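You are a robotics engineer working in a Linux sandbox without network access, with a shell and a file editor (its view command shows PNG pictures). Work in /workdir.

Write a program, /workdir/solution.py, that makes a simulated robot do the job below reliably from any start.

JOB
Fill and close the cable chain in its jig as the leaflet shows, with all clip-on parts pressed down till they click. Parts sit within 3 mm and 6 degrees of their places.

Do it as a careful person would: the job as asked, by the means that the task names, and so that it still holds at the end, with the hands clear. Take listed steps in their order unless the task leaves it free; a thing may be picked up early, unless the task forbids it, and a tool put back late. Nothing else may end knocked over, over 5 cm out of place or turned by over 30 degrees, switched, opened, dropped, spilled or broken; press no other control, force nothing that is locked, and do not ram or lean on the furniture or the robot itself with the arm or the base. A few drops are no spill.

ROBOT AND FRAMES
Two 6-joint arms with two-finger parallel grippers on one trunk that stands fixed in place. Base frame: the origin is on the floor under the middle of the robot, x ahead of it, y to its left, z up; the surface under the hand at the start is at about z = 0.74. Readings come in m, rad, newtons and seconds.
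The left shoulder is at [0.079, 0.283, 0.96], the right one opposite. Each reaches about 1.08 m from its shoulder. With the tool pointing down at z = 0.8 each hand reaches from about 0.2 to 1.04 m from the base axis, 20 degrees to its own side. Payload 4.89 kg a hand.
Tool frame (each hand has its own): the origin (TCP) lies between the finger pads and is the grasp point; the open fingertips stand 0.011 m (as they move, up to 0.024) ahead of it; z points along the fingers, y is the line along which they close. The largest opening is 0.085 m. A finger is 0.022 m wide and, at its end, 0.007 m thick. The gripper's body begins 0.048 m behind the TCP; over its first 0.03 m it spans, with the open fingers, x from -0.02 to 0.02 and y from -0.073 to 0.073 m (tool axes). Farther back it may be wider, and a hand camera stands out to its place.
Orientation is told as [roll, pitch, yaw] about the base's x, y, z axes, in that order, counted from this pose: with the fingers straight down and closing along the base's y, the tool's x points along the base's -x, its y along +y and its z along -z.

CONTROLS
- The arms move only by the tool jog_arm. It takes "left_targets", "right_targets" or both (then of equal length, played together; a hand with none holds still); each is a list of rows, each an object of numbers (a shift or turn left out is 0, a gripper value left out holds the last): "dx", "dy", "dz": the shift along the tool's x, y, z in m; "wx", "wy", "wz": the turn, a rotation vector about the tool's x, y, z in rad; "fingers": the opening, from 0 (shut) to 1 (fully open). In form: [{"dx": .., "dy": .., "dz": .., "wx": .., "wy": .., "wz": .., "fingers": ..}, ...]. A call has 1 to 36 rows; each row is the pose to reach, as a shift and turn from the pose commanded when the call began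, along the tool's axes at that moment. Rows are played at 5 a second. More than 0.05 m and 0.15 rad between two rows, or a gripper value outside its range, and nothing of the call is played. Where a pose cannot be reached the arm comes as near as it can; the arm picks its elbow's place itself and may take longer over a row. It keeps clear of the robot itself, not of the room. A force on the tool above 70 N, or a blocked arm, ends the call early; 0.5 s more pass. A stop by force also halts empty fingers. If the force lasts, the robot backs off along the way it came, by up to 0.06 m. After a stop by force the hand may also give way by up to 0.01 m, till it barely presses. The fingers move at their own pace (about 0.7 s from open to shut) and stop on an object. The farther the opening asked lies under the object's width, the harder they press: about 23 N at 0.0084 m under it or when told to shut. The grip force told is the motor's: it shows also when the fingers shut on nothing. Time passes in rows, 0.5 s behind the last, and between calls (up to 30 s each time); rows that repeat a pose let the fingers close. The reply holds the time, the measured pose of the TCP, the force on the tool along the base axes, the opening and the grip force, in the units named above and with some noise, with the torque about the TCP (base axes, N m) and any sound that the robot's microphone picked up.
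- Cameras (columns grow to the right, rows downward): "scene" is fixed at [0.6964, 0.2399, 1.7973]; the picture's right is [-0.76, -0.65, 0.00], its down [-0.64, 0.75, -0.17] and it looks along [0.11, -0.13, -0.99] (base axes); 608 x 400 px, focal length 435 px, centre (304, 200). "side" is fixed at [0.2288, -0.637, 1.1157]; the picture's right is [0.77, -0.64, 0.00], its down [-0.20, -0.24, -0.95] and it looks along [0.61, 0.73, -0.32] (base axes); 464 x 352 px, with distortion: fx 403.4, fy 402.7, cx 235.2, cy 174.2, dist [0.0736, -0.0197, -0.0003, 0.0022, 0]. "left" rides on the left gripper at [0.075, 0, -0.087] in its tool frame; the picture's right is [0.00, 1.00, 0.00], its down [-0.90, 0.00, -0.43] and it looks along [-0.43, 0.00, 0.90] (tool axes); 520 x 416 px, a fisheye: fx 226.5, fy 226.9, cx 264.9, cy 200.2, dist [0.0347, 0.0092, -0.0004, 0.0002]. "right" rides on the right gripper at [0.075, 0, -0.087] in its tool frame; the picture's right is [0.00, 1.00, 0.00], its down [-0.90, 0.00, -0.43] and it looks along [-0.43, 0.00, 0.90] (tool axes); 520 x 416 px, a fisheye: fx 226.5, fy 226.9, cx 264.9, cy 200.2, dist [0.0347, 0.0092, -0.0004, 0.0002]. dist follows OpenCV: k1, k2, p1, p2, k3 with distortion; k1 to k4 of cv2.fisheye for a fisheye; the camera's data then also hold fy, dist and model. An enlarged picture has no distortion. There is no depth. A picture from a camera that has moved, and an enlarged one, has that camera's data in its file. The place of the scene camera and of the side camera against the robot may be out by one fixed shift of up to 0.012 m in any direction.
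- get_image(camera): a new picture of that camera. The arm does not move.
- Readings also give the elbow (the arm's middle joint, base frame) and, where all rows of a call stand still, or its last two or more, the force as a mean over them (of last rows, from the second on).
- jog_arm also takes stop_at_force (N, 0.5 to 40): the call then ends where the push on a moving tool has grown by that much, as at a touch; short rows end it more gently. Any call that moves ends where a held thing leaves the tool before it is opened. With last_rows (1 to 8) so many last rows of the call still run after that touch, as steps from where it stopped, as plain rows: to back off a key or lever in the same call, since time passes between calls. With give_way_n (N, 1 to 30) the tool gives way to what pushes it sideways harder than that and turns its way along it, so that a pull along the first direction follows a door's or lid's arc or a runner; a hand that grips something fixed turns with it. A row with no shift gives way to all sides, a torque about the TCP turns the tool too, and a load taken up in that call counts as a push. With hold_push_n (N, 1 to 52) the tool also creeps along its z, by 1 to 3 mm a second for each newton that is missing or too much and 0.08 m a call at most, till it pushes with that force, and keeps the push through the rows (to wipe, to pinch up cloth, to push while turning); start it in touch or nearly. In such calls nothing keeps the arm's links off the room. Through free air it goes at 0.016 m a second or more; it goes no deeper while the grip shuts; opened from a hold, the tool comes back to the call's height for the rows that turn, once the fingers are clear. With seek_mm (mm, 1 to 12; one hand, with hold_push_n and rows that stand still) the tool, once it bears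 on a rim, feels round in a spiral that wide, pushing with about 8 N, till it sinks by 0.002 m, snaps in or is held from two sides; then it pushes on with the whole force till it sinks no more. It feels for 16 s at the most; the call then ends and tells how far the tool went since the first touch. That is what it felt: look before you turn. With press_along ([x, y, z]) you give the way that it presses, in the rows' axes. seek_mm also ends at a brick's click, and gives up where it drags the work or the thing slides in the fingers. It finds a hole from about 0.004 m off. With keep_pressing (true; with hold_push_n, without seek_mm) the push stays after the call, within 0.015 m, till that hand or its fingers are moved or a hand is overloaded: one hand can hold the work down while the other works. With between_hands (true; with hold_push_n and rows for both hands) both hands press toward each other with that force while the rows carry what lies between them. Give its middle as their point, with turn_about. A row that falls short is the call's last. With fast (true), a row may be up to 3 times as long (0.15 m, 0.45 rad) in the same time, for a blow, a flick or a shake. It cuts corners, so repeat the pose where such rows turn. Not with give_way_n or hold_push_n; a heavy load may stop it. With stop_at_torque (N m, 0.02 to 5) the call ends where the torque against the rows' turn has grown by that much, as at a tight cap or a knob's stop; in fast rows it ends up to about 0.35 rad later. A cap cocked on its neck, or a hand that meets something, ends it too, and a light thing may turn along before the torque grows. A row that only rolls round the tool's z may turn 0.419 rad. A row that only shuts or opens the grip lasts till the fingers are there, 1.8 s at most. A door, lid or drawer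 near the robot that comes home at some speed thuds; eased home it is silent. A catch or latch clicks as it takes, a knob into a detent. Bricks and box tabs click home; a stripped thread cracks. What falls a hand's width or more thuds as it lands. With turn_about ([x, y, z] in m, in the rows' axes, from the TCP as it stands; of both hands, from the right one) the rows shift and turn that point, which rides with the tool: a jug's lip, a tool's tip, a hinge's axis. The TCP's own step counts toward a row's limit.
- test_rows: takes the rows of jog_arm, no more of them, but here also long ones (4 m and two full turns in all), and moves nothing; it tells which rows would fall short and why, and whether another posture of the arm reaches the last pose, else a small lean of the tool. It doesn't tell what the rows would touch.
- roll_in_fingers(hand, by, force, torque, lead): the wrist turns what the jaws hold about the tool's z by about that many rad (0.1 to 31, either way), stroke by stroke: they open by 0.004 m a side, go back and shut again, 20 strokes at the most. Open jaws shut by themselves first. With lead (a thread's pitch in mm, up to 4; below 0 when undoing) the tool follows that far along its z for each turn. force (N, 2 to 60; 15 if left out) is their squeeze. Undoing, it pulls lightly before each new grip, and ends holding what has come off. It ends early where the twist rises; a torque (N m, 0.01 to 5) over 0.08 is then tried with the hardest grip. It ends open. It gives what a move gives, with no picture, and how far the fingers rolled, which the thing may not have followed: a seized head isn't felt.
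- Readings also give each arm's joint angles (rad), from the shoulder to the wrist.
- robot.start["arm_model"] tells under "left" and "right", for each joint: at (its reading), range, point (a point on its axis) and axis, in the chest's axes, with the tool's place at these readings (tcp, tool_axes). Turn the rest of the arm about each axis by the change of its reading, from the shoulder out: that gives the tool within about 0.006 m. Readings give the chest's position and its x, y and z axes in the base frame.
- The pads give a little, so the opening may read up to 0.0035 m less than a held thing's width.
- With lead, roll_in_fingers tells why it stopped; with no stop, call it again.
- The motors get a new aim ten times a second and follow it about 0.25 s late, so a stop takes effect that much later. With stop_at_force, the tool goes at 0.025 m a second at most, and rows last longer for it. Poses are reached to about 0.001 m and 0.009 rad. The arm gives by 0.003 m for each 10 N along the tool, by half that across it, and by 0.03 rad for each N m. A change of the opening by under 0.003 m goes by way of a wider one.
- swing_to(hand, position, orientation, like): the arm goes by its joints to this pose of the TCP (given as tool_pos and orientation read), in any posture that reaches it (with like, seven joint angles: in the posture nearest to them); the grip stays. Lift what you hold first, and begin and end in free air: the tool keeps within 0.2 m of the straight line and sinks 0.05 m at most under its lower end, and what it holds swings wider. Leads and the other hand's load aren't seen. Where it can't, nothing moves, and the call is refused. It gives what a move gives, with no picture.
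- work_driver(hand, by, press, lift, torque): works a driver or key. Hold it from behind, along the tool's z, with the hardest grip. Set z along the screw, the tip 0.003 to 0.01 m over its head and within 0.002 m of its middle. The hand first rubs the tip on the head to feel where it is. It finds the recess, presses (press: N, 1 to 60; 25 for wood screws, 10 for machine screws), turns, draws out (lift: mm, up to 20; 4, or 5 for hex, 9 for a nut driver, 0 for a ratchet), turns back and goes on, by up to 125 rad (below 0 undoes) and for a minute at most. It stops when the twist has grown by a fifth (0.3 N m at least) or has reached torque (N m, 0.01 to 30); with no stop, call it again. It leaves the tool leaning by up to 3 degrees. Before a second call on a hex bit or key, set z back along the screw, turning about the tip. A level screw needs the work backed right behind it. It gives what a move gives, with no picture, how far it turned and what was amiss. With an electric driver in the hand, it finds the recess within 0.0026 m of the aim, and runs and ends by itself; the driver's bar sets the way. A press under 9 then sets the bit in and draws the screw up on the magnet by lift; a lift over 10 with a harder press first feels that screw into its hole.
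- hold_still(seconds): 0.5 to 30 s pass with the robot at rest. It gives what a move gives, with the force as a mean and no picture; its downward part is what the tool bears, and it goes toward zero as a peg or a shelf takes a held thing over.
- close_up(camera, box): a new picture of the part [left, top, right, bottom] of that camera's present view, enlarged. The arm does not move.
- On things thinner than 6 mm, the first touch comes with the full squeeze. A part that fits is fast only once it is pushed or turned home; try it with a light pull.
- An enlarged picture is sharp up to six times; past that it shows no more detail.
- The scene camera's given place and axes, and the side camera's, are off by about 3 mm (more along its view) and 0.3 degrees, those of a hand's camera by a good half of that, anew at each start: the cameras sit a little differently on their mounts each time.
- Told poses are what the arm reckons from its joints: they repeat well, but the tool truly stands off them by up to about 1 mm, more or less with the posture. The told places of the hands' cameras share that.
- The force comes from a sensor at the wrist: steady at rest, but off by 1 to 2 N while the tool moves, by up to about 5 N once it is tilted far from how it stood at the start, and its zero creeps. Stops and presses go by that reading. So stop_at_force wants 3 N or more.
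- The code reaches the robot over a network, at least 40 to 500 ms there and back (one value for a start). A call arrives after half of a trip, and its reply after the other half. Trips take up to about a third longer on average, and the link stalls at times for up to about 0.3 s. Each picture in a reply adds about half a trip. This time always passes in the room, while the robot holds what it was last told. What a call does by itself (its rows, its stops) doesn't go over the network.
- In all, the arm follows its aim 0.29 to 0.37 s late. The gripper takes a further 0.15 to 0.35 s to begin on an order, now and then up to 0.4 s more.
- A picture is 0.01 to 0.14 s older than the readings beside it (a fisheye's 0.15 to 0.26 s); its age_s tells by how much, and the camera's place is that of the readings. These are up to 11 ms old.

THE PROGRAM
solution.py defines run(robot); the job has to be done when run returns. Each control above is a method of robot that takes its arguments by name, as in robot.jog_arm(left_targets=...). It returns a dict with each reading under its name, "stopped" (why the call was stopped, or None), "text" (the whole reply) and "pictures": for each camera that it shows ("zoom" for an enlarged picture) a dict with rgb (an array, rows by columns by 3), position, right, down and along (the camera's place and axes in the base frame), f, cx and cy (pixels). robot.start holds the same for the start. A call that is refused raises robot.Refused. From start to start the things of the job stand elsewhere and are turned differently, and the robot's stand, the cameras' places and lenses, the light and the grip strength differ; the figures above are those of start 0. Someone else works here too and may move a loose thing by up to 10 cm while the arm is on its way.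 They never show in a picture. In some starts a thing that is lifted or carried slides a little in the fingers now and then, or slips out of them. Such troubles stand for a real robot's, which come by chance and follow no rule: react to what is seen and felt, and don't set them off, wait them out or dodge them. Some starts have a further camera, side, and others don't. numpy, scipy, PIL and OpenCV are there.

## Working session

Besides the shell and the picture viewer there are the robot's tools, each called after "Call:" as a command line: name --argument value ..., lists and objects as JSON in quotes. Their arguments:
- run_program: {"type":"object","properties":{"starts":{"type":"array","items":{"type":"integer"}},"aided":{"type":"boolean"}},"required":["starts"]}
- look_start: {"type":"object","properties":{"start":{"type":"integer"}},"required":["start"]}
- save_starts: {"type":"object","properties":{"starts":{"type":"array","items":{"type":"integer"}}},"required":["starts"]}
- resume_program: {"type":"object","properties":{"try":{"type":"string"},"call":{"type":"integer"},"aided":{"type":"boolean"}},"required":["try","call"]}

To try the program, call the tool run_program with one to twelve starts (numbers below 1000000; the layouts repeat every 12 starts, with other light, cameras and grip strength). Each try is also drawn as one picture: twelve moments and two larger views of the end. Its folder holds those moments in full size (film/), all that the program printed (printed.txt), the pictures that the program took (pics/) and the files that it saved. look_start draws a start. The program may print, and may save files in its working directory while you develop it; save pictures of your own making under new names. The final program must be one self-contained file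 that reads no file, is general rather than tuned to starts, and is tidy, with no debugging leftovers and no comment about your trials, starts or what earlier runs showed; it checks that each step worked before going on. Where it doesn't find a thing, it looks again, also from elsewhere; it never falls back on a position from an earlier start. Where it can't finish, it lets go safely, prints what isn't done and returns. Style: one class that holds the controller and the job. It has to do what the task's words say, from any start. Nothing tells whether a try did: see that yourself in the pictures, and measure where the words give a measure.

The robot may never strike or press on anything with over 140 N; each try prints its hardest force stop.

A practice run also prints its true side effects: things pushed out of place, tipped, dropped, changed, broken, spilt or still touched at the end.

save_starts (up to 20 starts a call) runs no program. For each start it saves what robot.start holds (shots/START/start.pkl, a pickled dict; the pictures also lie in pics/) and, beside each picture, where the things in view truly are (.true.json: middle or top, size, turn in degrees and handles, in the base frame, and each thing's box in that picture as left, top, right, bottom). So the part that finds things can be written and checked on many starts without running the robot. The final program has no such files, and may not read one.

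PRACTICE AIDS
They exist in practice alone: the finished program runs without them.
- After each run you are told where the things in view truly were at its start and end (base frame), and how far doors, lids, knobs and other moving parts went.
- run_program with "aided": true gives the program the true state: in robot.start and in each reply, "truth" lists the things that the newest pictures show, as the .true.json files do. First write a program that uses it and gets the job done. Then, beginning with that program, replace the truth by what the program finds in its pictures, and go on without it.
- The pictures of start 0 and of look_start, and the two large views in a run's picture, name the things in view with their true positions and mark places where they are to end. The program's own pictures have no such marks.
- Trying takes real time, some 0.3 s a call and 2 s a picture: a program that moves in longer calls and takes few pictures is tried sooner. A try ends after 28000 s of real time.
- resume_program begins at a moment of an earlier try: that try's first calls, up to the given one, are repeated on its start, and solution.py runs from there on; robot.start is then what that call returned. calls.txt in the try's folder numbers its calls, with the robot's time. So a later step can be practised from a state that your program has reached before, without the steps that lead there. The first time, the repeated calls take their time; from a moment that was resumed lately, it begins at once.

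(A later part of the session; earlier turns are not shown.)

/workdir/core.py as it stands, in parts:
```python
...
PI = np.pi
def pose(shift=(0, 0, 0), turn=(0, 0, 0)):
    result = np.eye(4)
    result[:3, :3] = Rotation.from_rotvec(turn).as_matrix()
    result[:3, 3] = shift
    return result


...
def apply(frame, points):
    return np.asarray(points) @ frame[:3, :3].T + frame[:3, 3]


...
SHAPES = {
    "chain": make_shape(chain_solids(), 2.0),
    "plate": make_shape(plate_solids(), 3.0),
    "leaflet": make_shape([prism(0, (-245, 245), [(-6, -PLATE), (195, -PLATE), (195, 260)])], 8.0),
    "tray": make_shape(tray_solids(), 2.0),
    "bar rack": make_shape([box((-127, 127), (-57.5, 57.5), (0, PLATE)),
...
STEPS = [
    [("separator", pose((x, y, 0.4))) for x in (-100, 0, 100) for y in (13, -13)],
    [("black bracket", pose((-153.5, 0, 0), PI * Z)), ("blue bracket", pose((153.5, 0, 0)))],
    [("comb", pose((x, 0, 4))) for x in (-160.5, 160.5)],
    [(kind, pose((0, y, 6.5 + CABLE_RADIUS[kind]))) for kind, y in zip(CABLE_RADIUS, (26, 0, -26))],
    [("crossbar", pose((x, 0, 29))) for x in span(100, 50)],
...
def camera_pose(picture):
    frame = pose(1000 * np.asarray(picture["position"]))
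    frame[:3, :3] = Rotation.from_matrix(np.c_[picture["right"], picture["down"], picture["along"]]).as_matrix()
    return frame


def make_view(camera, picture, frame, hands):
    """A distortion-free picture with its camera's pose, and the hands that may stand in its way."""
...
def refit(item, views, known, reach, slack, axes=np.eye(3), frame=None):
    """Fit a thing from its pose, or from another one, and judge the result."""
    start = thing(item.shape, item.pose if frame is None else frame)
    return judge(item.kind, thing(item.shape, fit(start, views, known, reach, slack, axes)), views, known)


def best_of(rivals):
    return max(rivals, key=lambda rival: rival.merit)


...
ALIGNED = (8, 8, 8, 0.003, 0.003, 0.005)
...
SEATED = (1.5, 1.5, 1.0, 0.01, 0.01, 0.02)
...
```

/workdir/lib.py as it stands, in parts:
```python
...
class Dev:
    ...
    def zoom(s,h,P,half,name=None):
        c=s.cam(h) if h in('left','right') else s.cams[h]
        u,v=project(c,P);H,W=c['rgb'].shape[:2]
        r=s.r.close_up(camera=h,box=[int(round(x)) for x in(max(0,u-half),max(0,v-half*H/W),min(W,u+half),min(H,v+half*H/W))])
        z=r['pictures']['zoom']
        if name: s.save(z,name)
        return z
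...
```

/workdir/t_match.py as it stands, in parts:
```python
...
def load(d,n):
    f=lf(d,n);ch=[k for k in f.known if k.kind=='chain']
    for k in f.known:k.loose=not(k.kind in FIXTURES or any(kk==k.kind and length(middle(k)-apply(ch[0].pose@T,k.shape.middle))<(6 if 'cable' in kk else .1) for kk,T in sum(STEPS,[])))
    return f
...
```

View /workdir/runs/033_start126/film.png

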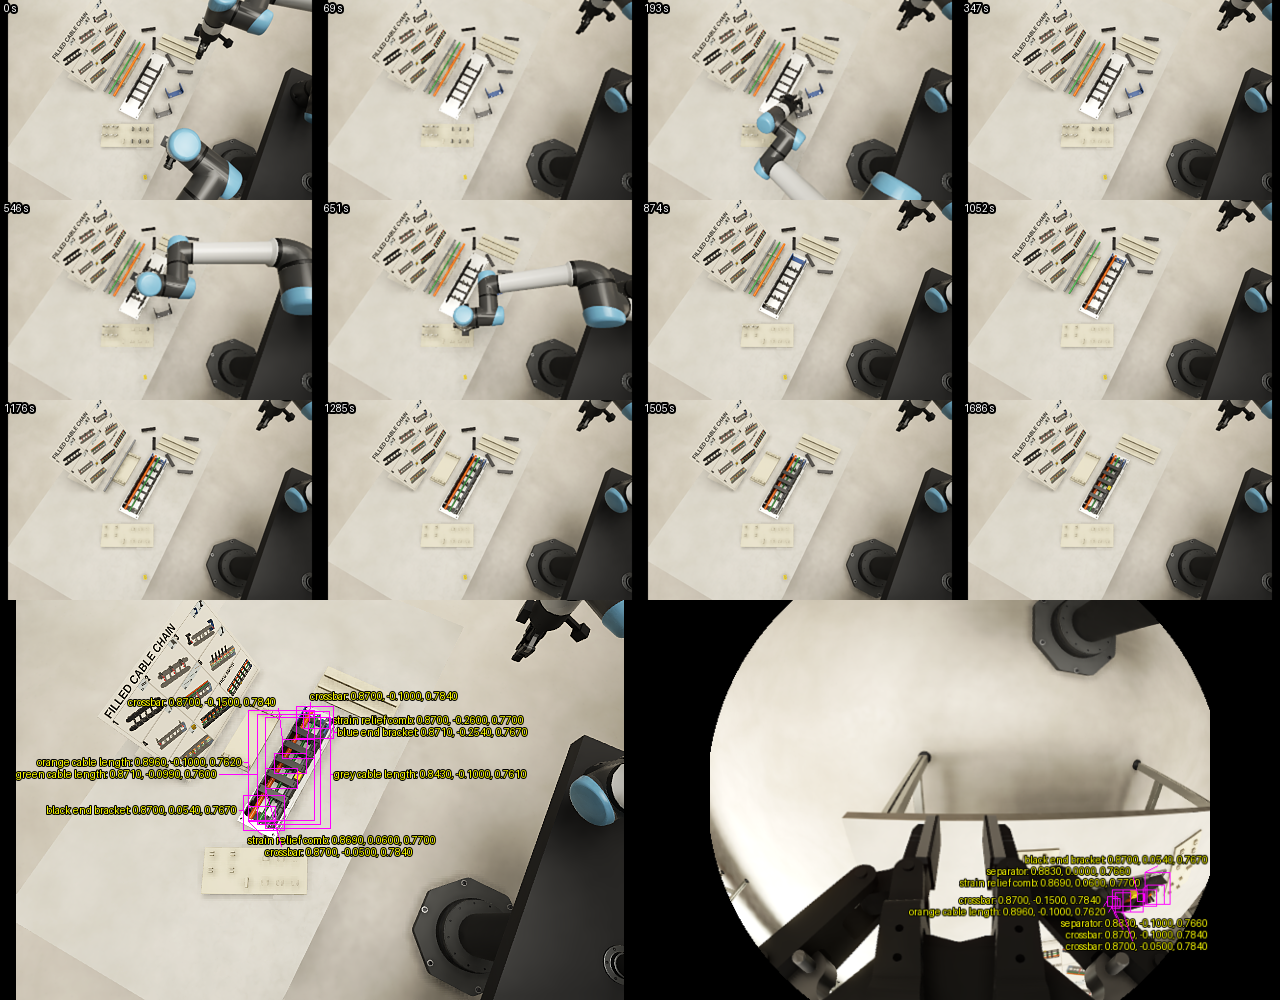

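```bash
cd /workdir && cat > ends3.py <<'EOF'
import sys,glob,json,cv2,numpy as np
from core import *
def view(f):
    j=json.load(open(f[:-4]+'.json'));j['rgb']=cv2.imread(f)[:,:,::-1];return make_view('z',j,camera_pose(j),[])
np.set_printoptions(precision=1,suppress=True,sign=' ')
for s in sys.argv[1:]:
    st,y,a0,a1=map(int,s.split(':'))
    d=glob.glob('runs/03[23]_start%d'%st)[0]
    Zs=sorted(glob.glob(d+'/pics/*zoom.png'),key=lambda s:int(s.split('/')[-1].split('_')[0]))
    ch=Record(kind='chain',shape=SHAPES['chain'],pose=None);C=pose((870,y,748),-PI/2*Z)
    print('==',st)
    for f in Zs[-a0:len(Zs)-a1]:
        v=view(f)
        if v.eye[2]>1200: continue
        a=v.eye+v.pose[:3,2]*(790-v.eye[2])/v.pose[2,2]
        if abs(a[0]-870)>70 or abs(a[1]-y)>170: continue
        c=refit(ch,[v],[],5,ALIGNED,frame=C);c=refit(ch,[v],[],2,ALIGNED,frame=c.pose)
        o=[]
        for i,(k,T) in enumerate(STEPS[4]+STEPS[5]):
            r=best_of(refit(Record(kind=k,shape=SHAPES[k],pose=B@T),[v],[c],4,SEATED) for B in (c.pose,C))
            if r.quality>.5: o.append(f"{k[0]}{i} q{r.quality:.1f} {apply(r.pose,r.shape.middle)-apply(C@T,r.shape.middle)}")
        print(f.split('/')[-1][:3],'eye z %.0f'%v.eye[2],f'chain q{c.quality:.2f}',c.pose[:3,3]-C[:3,3],'|',*o)
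EOF
OMP_NUM_THREADS=1 python ends3.py 123:-100:10:0 125:100:10:0 126:-100:70:0
```

```text
== 123
898 eye z 887 chain q0.44 [ 1.8 -0.3  1.6] | c1 q0.7 [ 2.4 -0.6  2.3] c2 q0.6 [ 1.7 -1.2  1.9]
901 eye z 890 chain q0.43 [ 1.8 -0.4  1.5] | c1 q0.8 [ 2.3 -0.7  2.1] c2 q0.6 [ 2.9 -0.6  2.5]
904 eye z 891 chain q0.44 [ 1.9 -0.6  1.5] | c1 q0.7 [ 2.4 -1.   2. ] c2 q0.7 [ 3.8 -0.7  2.8]
910 eye z 898 chain q0.39 [ 1.9 -0.3  1.2] | c0 q0.7 [ 2.7 -0.5  1.3] c1 q0.7 [ 2.5 -0.9  1.7] c2 q0.6 [ 2.  -1.4  1.7]
926 eye z 801 chain q0.00 [ 0.  0.  0.] |
932 eye z 967 chain q0.36 [-1.  -2.4 -1. ] | c0 q0.7 [-0.2 -1.8 -1.1] c1 q0.7 [-0.4 -2.1 -1. ] c2 q0.5 [-0.6 -2.3 -1.1] m5 q0.7 [ 0.4  0.3 -0. ]
934 eye z 947 chain q0.35 [-0.9 -2.  -1. ] | c0 q0.8 [-0.1 -1.5 -1.2] c1 q0.7 [-0.4 -1.9 -0.9] c2 q0.5 [-0.5 -2.  -1.4] m5 q0.8 [-1.5 -0.1  0.4]
938 eye z 951 chain q0.31 [-0.9  2.5 -1. ] | c0 q0.8 [-0.4 -1.7 -1. ] c1 q0.7 [-0.6 -2.1 -0.7] c2 q0.6 [-0.7 -2.3 -0.8] m5 q0.9 [-0.5 -1.7 -1.8]
== 125
757 eye z 915 chain q0.40 [-0.6 -0.3  0.2] | c0 q0.7 [ 0.1  0.7  0.4] c1 q0.7 [-0.3 -0.1  0.9] c3 q0.7 [-0.3 -0.7  0.9] c4 q0.7 [-0.2 -1.2  0.6]
759 eye z 886 chain q0.47 [-0.6 -0.5  0.3] | c0 q0.6 [ 0.2  0.5  0.6] c1 q0.8 [-0.3 -0.3  1. ] c3 q0.8 [-0.3 -0.8  1. ] c4 q0.6 [-0.4 -1.2  0.9]
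763 eye z 896 chain q0.40 [-0.5 -0.3 -0.1] | c0 q0.6 [-0.   0.7  0.5] c1 q0.7 [-0.3  0.1  0.7] c2 q0.8 [-0.1 -0.3  1.7] c3 q0.7 [-0.3 -0.7  0.7] c4 q0.6 [-0.3 -1.3  0.6]
783 eye z 938 chain q0.34 [-1.3  3.6  5. ] | c0 q0.8 [-1.8 -1.3  2.2] c1 q0.7 [-1.6 -1.1  2.2] c2 q0.6 [-3.5  0.6  4.6]
785 eye z 919 chain q0.34 [-1.5  3.7  5.6] | c0 q0.9 [-0.8 -1.4  0.2] c1 q0.7 [-1.6 -1.1  2.2] c2 q0.6 [-2.6 -0.2  3.7]
787 eye z 915 chain q0.36 [-1.5  1.1  1.3] | c0 q0.9 [-0.7 -1.3 -0.1] c1 q0.8 [-1.1 -1.5  1. ] c2 q0.6 [-0.3 -2.8  0. ] m5 q0.5 [-1.  -1.   0.6]
791 eye z 920 chain q0.38 [-2.1  2.5  1.7] | c0 q0.9 [-1.  -1.   0.1] c1 q0.8 [-1.2 -1.6  0.4] c2 q0.7 [-1.2 -1.9  0.6] m5 q1.0 [-1.1 -1.  -0.1]
== 126
547 eye z 913 chain q0.51 [ 1.1 -2.2  5.8] | c3 q0.5 [ 1.6 -2.5  3.2] c4 q0.5 [ 1.4 -0.5  5.8]
549 eye z 910 chain q0.51 [ 1.1 -2.1  5.9] | c3 q0.5 [ 1.5 -2.5  3.3] c4 q0.5 [ 0.  -1.1  0. ]
594 eye z 932 chain q0.58 [ 1.6 -2.5  6.4] |
596 eye z 878 chain q0.31 [-0.2 -2.4  2.7] |
598 eye z 875 chain q0.34 [-0.2 -2.8  2.6] |
648 eye z 932 chain q0.33 [ 1.4  0.7 -3.3] |
650 eye z 914 chain q0.33 [ 0.8  0.2 -3. ] |
652 eye z 913 chain q0.31 [ 1.6 -0.2 -3.8] |
661 eye z 997 chain q0.48 [-1.4 -3.   6.3] |
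667 eye z 988 chain q0.53 [-2.8 -0.6  6.6] |
670 eye z 933 chain q0.46 [-1.9 -3.1  2.1] |
690 eye z 937 chain q0.49 [-1.1 -2.5  6.1] |
692 eye z 908 chain q0.45 [-1.2 -2.4  5.9] |
697 eye z 916 chain q0.47 [-1.2 -2.7  5.7] | c3 q0.9 [-0.7 -2.6  5.9]
717 eye z 914 chain q0.44 [-2.5 -1.7  5. ] | c3 q0.6 [-0.6 -2.7  6.6]
719 eye z 889 chain q0.38 [-0.7  0.   1.5] |
723 eye z 894 chain q0.41 [-1.2 -0.5  1.5] | c1 q0.7 [ 0.5 -2.7  3.8]
759 eye z 962 chain q0.54 [ 0.   1.4 -0. ] | c1 q0.7 [-0.   1.4  0.1] c3 q0.7 [ 0.   1.  -0.3]
761 eye z 938 chain q0.50 [-0.3  1.2 -0.3] | c1 q0.7 [-0.1  1.4 -0.1] c2 q0.7 [ 1.   1.3  2.8] c3 q0.7 [ 0.1  0.8 -0.1]
765 eye z 946 chain q0.48 [ 0.3  1.5 -0.4] | c1 q0.7 [ 0.4  1.8 -0.4] c2 q0.9 [ 0.4  1.5 -0.4] c3 q0.7 [ 0.5  1.1 -0.6]
785 eye z 916 chain q0.41 [-2.2 -2.3  5.3] | c2 q0.6 [-2.3 -1.8  6.2] c3 q0.7 [-2.1 -2.1  6.4]
787 eye z 893 chain q0.33 [-0.  -0.8  1.3] | c2 q0.6 [ 0.1  0.3  4.1] c3 q0.5 [ 0.4 -0.3  3.6]
789 eye z 886 chain q0.37 [-2.5 -2.2  4.9] | c2 q0.6 [-2.4 -1.5  5.7] c3 q0.6 [-2.2 -1.5  5.7]
793 eye z 897 chain q0.41 [-2.  -2.7  4.8] | c2 q0.6 [-2.4 -1.8  5.7] c3 q0.6 [-1.8 -1.9  5.8] c4 q0.7 [-1.4 -2.2  5.5]
813 eye z 916 chain q0.37 [-1.9  0.3  4.5] | c1 q0.7 [-1.4 -2.8  5. ] c2 q0.6 [-0.8 -2.3  6.7] c3 q0.5 [ 0.3 -1.7  6.5]
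815 eye z 889 chain q0.35 [-1.2 -1.2  1.7] | c1 q0.6 [ 0.5 -3.9  3.9]
819 eye z 898 chain q0.34 [-0.4 -1.8 -0.3] | c0 q0.7 [-0.6 -2.   3.4] c1 q0.6 [ 1.  -4.1  2.9]
840 eye z 952 chain q0.40 [ 2.2  0.5  0.3] | c1 q0.6 [ 3.3  1.4 -0.7] c2 q0.8 [ 2.5  0.9  0.1] c3 q0.7 [ 2.5  0.4  0.1] m5 q0.5 [ 1.2 -1.3  0.3]
842 eye z 931 chain q0.35 [ 2.   0.3  0.5] | c1 q0.5 [ 2.1  0.8  0.7] c2 q0.7 [ 2.2  0.5  0.7] c3 q0.8 [ 2.2  0.5  0.6] m5 q0.5 [ 2.  -0.8  0.1]
846 eye z 936 chain q0.37 [ 1.6  0.8  0.4] | c1 q0.6 [ 1.9  1.   0.3] c2 q0.8 [ 1.9  0.6  0.4] c3 q0.8 [ 2.   0.7  0.2] m5 q1.0 [ 2.   0.3 -0.3]
```

```bash
cd /workdir && python - <<'EOF'
import cv2,numpy as np,json,glob
from core import *
d='runs/033_start126/pics/'
def view(f):
    j=json.load(open(f[:-4]+'.json'));j['rgb']=cv2.imread(f)[:,:,::-1];return make_view('z',j,camera_pose(j),[])
np.set_printoptions(precision=1,suppress=True)
C=pose((870,-100,748),-PI/2*Z)
v=view(d+'819_zoom.png')
for i in (0,1,2):
    k,T=STEPS[4][i]
    R=[refit(Record(kind=k,shape=SHAPES[k],pose=pose((dx,dy,dz))@C@T),[v],[],3,SEATED) for dx in (-2,0) for dy in (-2,0) for dz in (0,3,6,9)]
    r=max(R,key=lambda r:r.quality);print(i,round(r.quality,2),apply(r.pose,r.shape.middle)-apply(C@T,r.shape.middle))
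ims=[cv2.resize((255*(cv2.imread(d+f'{n}_zoom.png')/255.)**.55).astype(np.uint8),(760,760),interpolation=cv2.INTER_CUBIC) for n in (819,846)]
cv2.imwrite('pics/bar126.png',np.hstack(ims))
EOF
grep -n "click" solution.py
```

```text
0 0.76 [-0.6 -2.   5. ]
1 0.66 [-0.6 -2.5  5.7]
2 0.56 [ 0.9 -3.2  5.9]
4:that also suits its seat (by way of the other hand where one grip cannot do both), and pressed home till it clicks.
1103:        self.clicked, self.presses = False, 0  # of the part in work
1151:        self.clicked |= any("snap" in sound or "click" in sound for sound in sounds)
1536:                if not self.clicked and self.tool(hand)[2, 3] < tool[2, 3] + 3.5:
1538:                if self.clicked or -5 < self.tool(hand)[2, 3] - tool[2, 3] < 2:
1692:        self.clicked, self.presses = False, 0
1728:        """Whether a part is in its seat and has clicked. A comb has no catch: it only has to be pressed down."""
1730:        fast = self.presses > 0 if part.kind == "comb" else self.clicked
1743:        elif (self.clicked and length(shift) < 10) or self.is_home(part, seat):
1773:        self.clicked, self.presses, troubled = False, 0, False
```

View /workdir/pics/bar126.png

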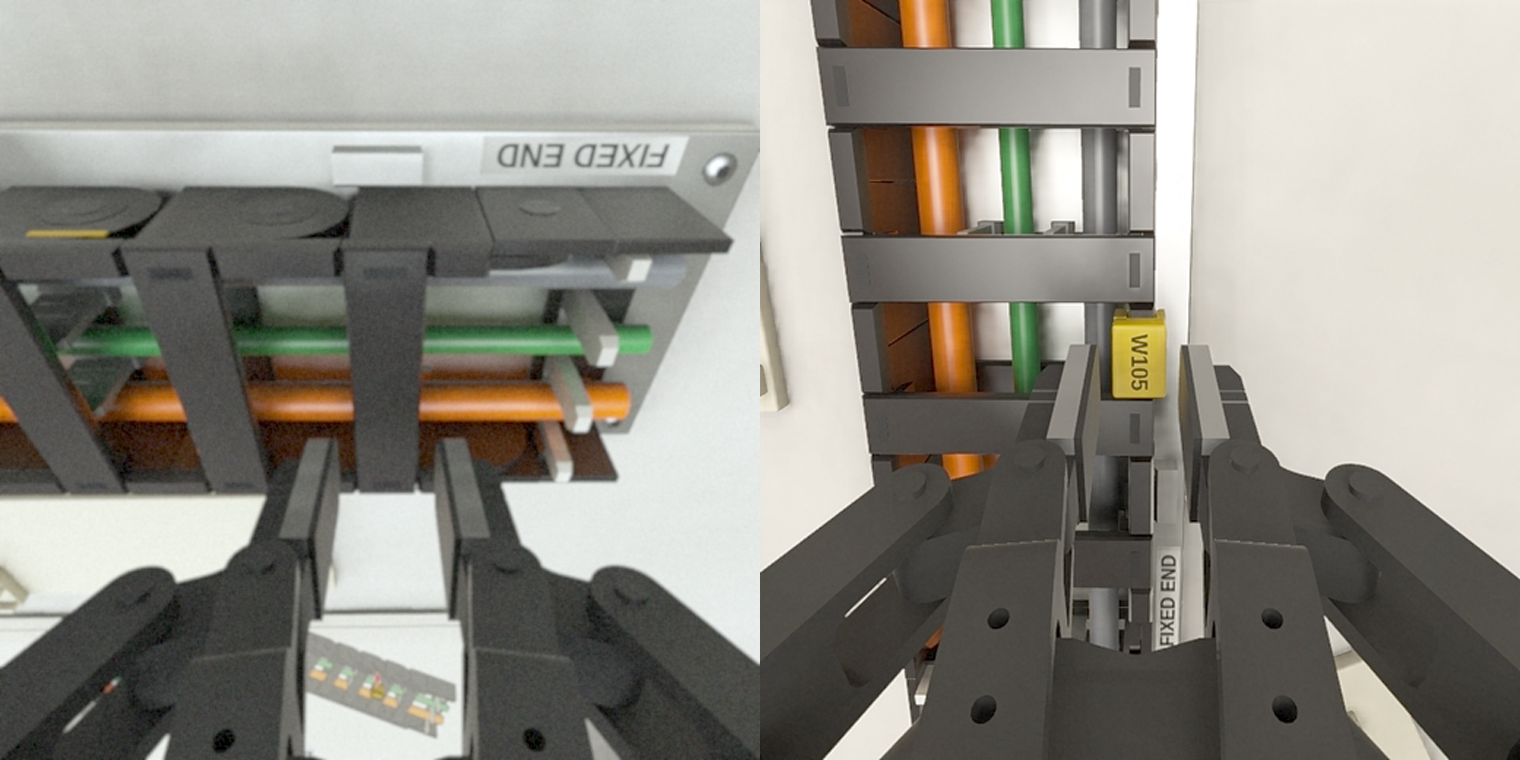

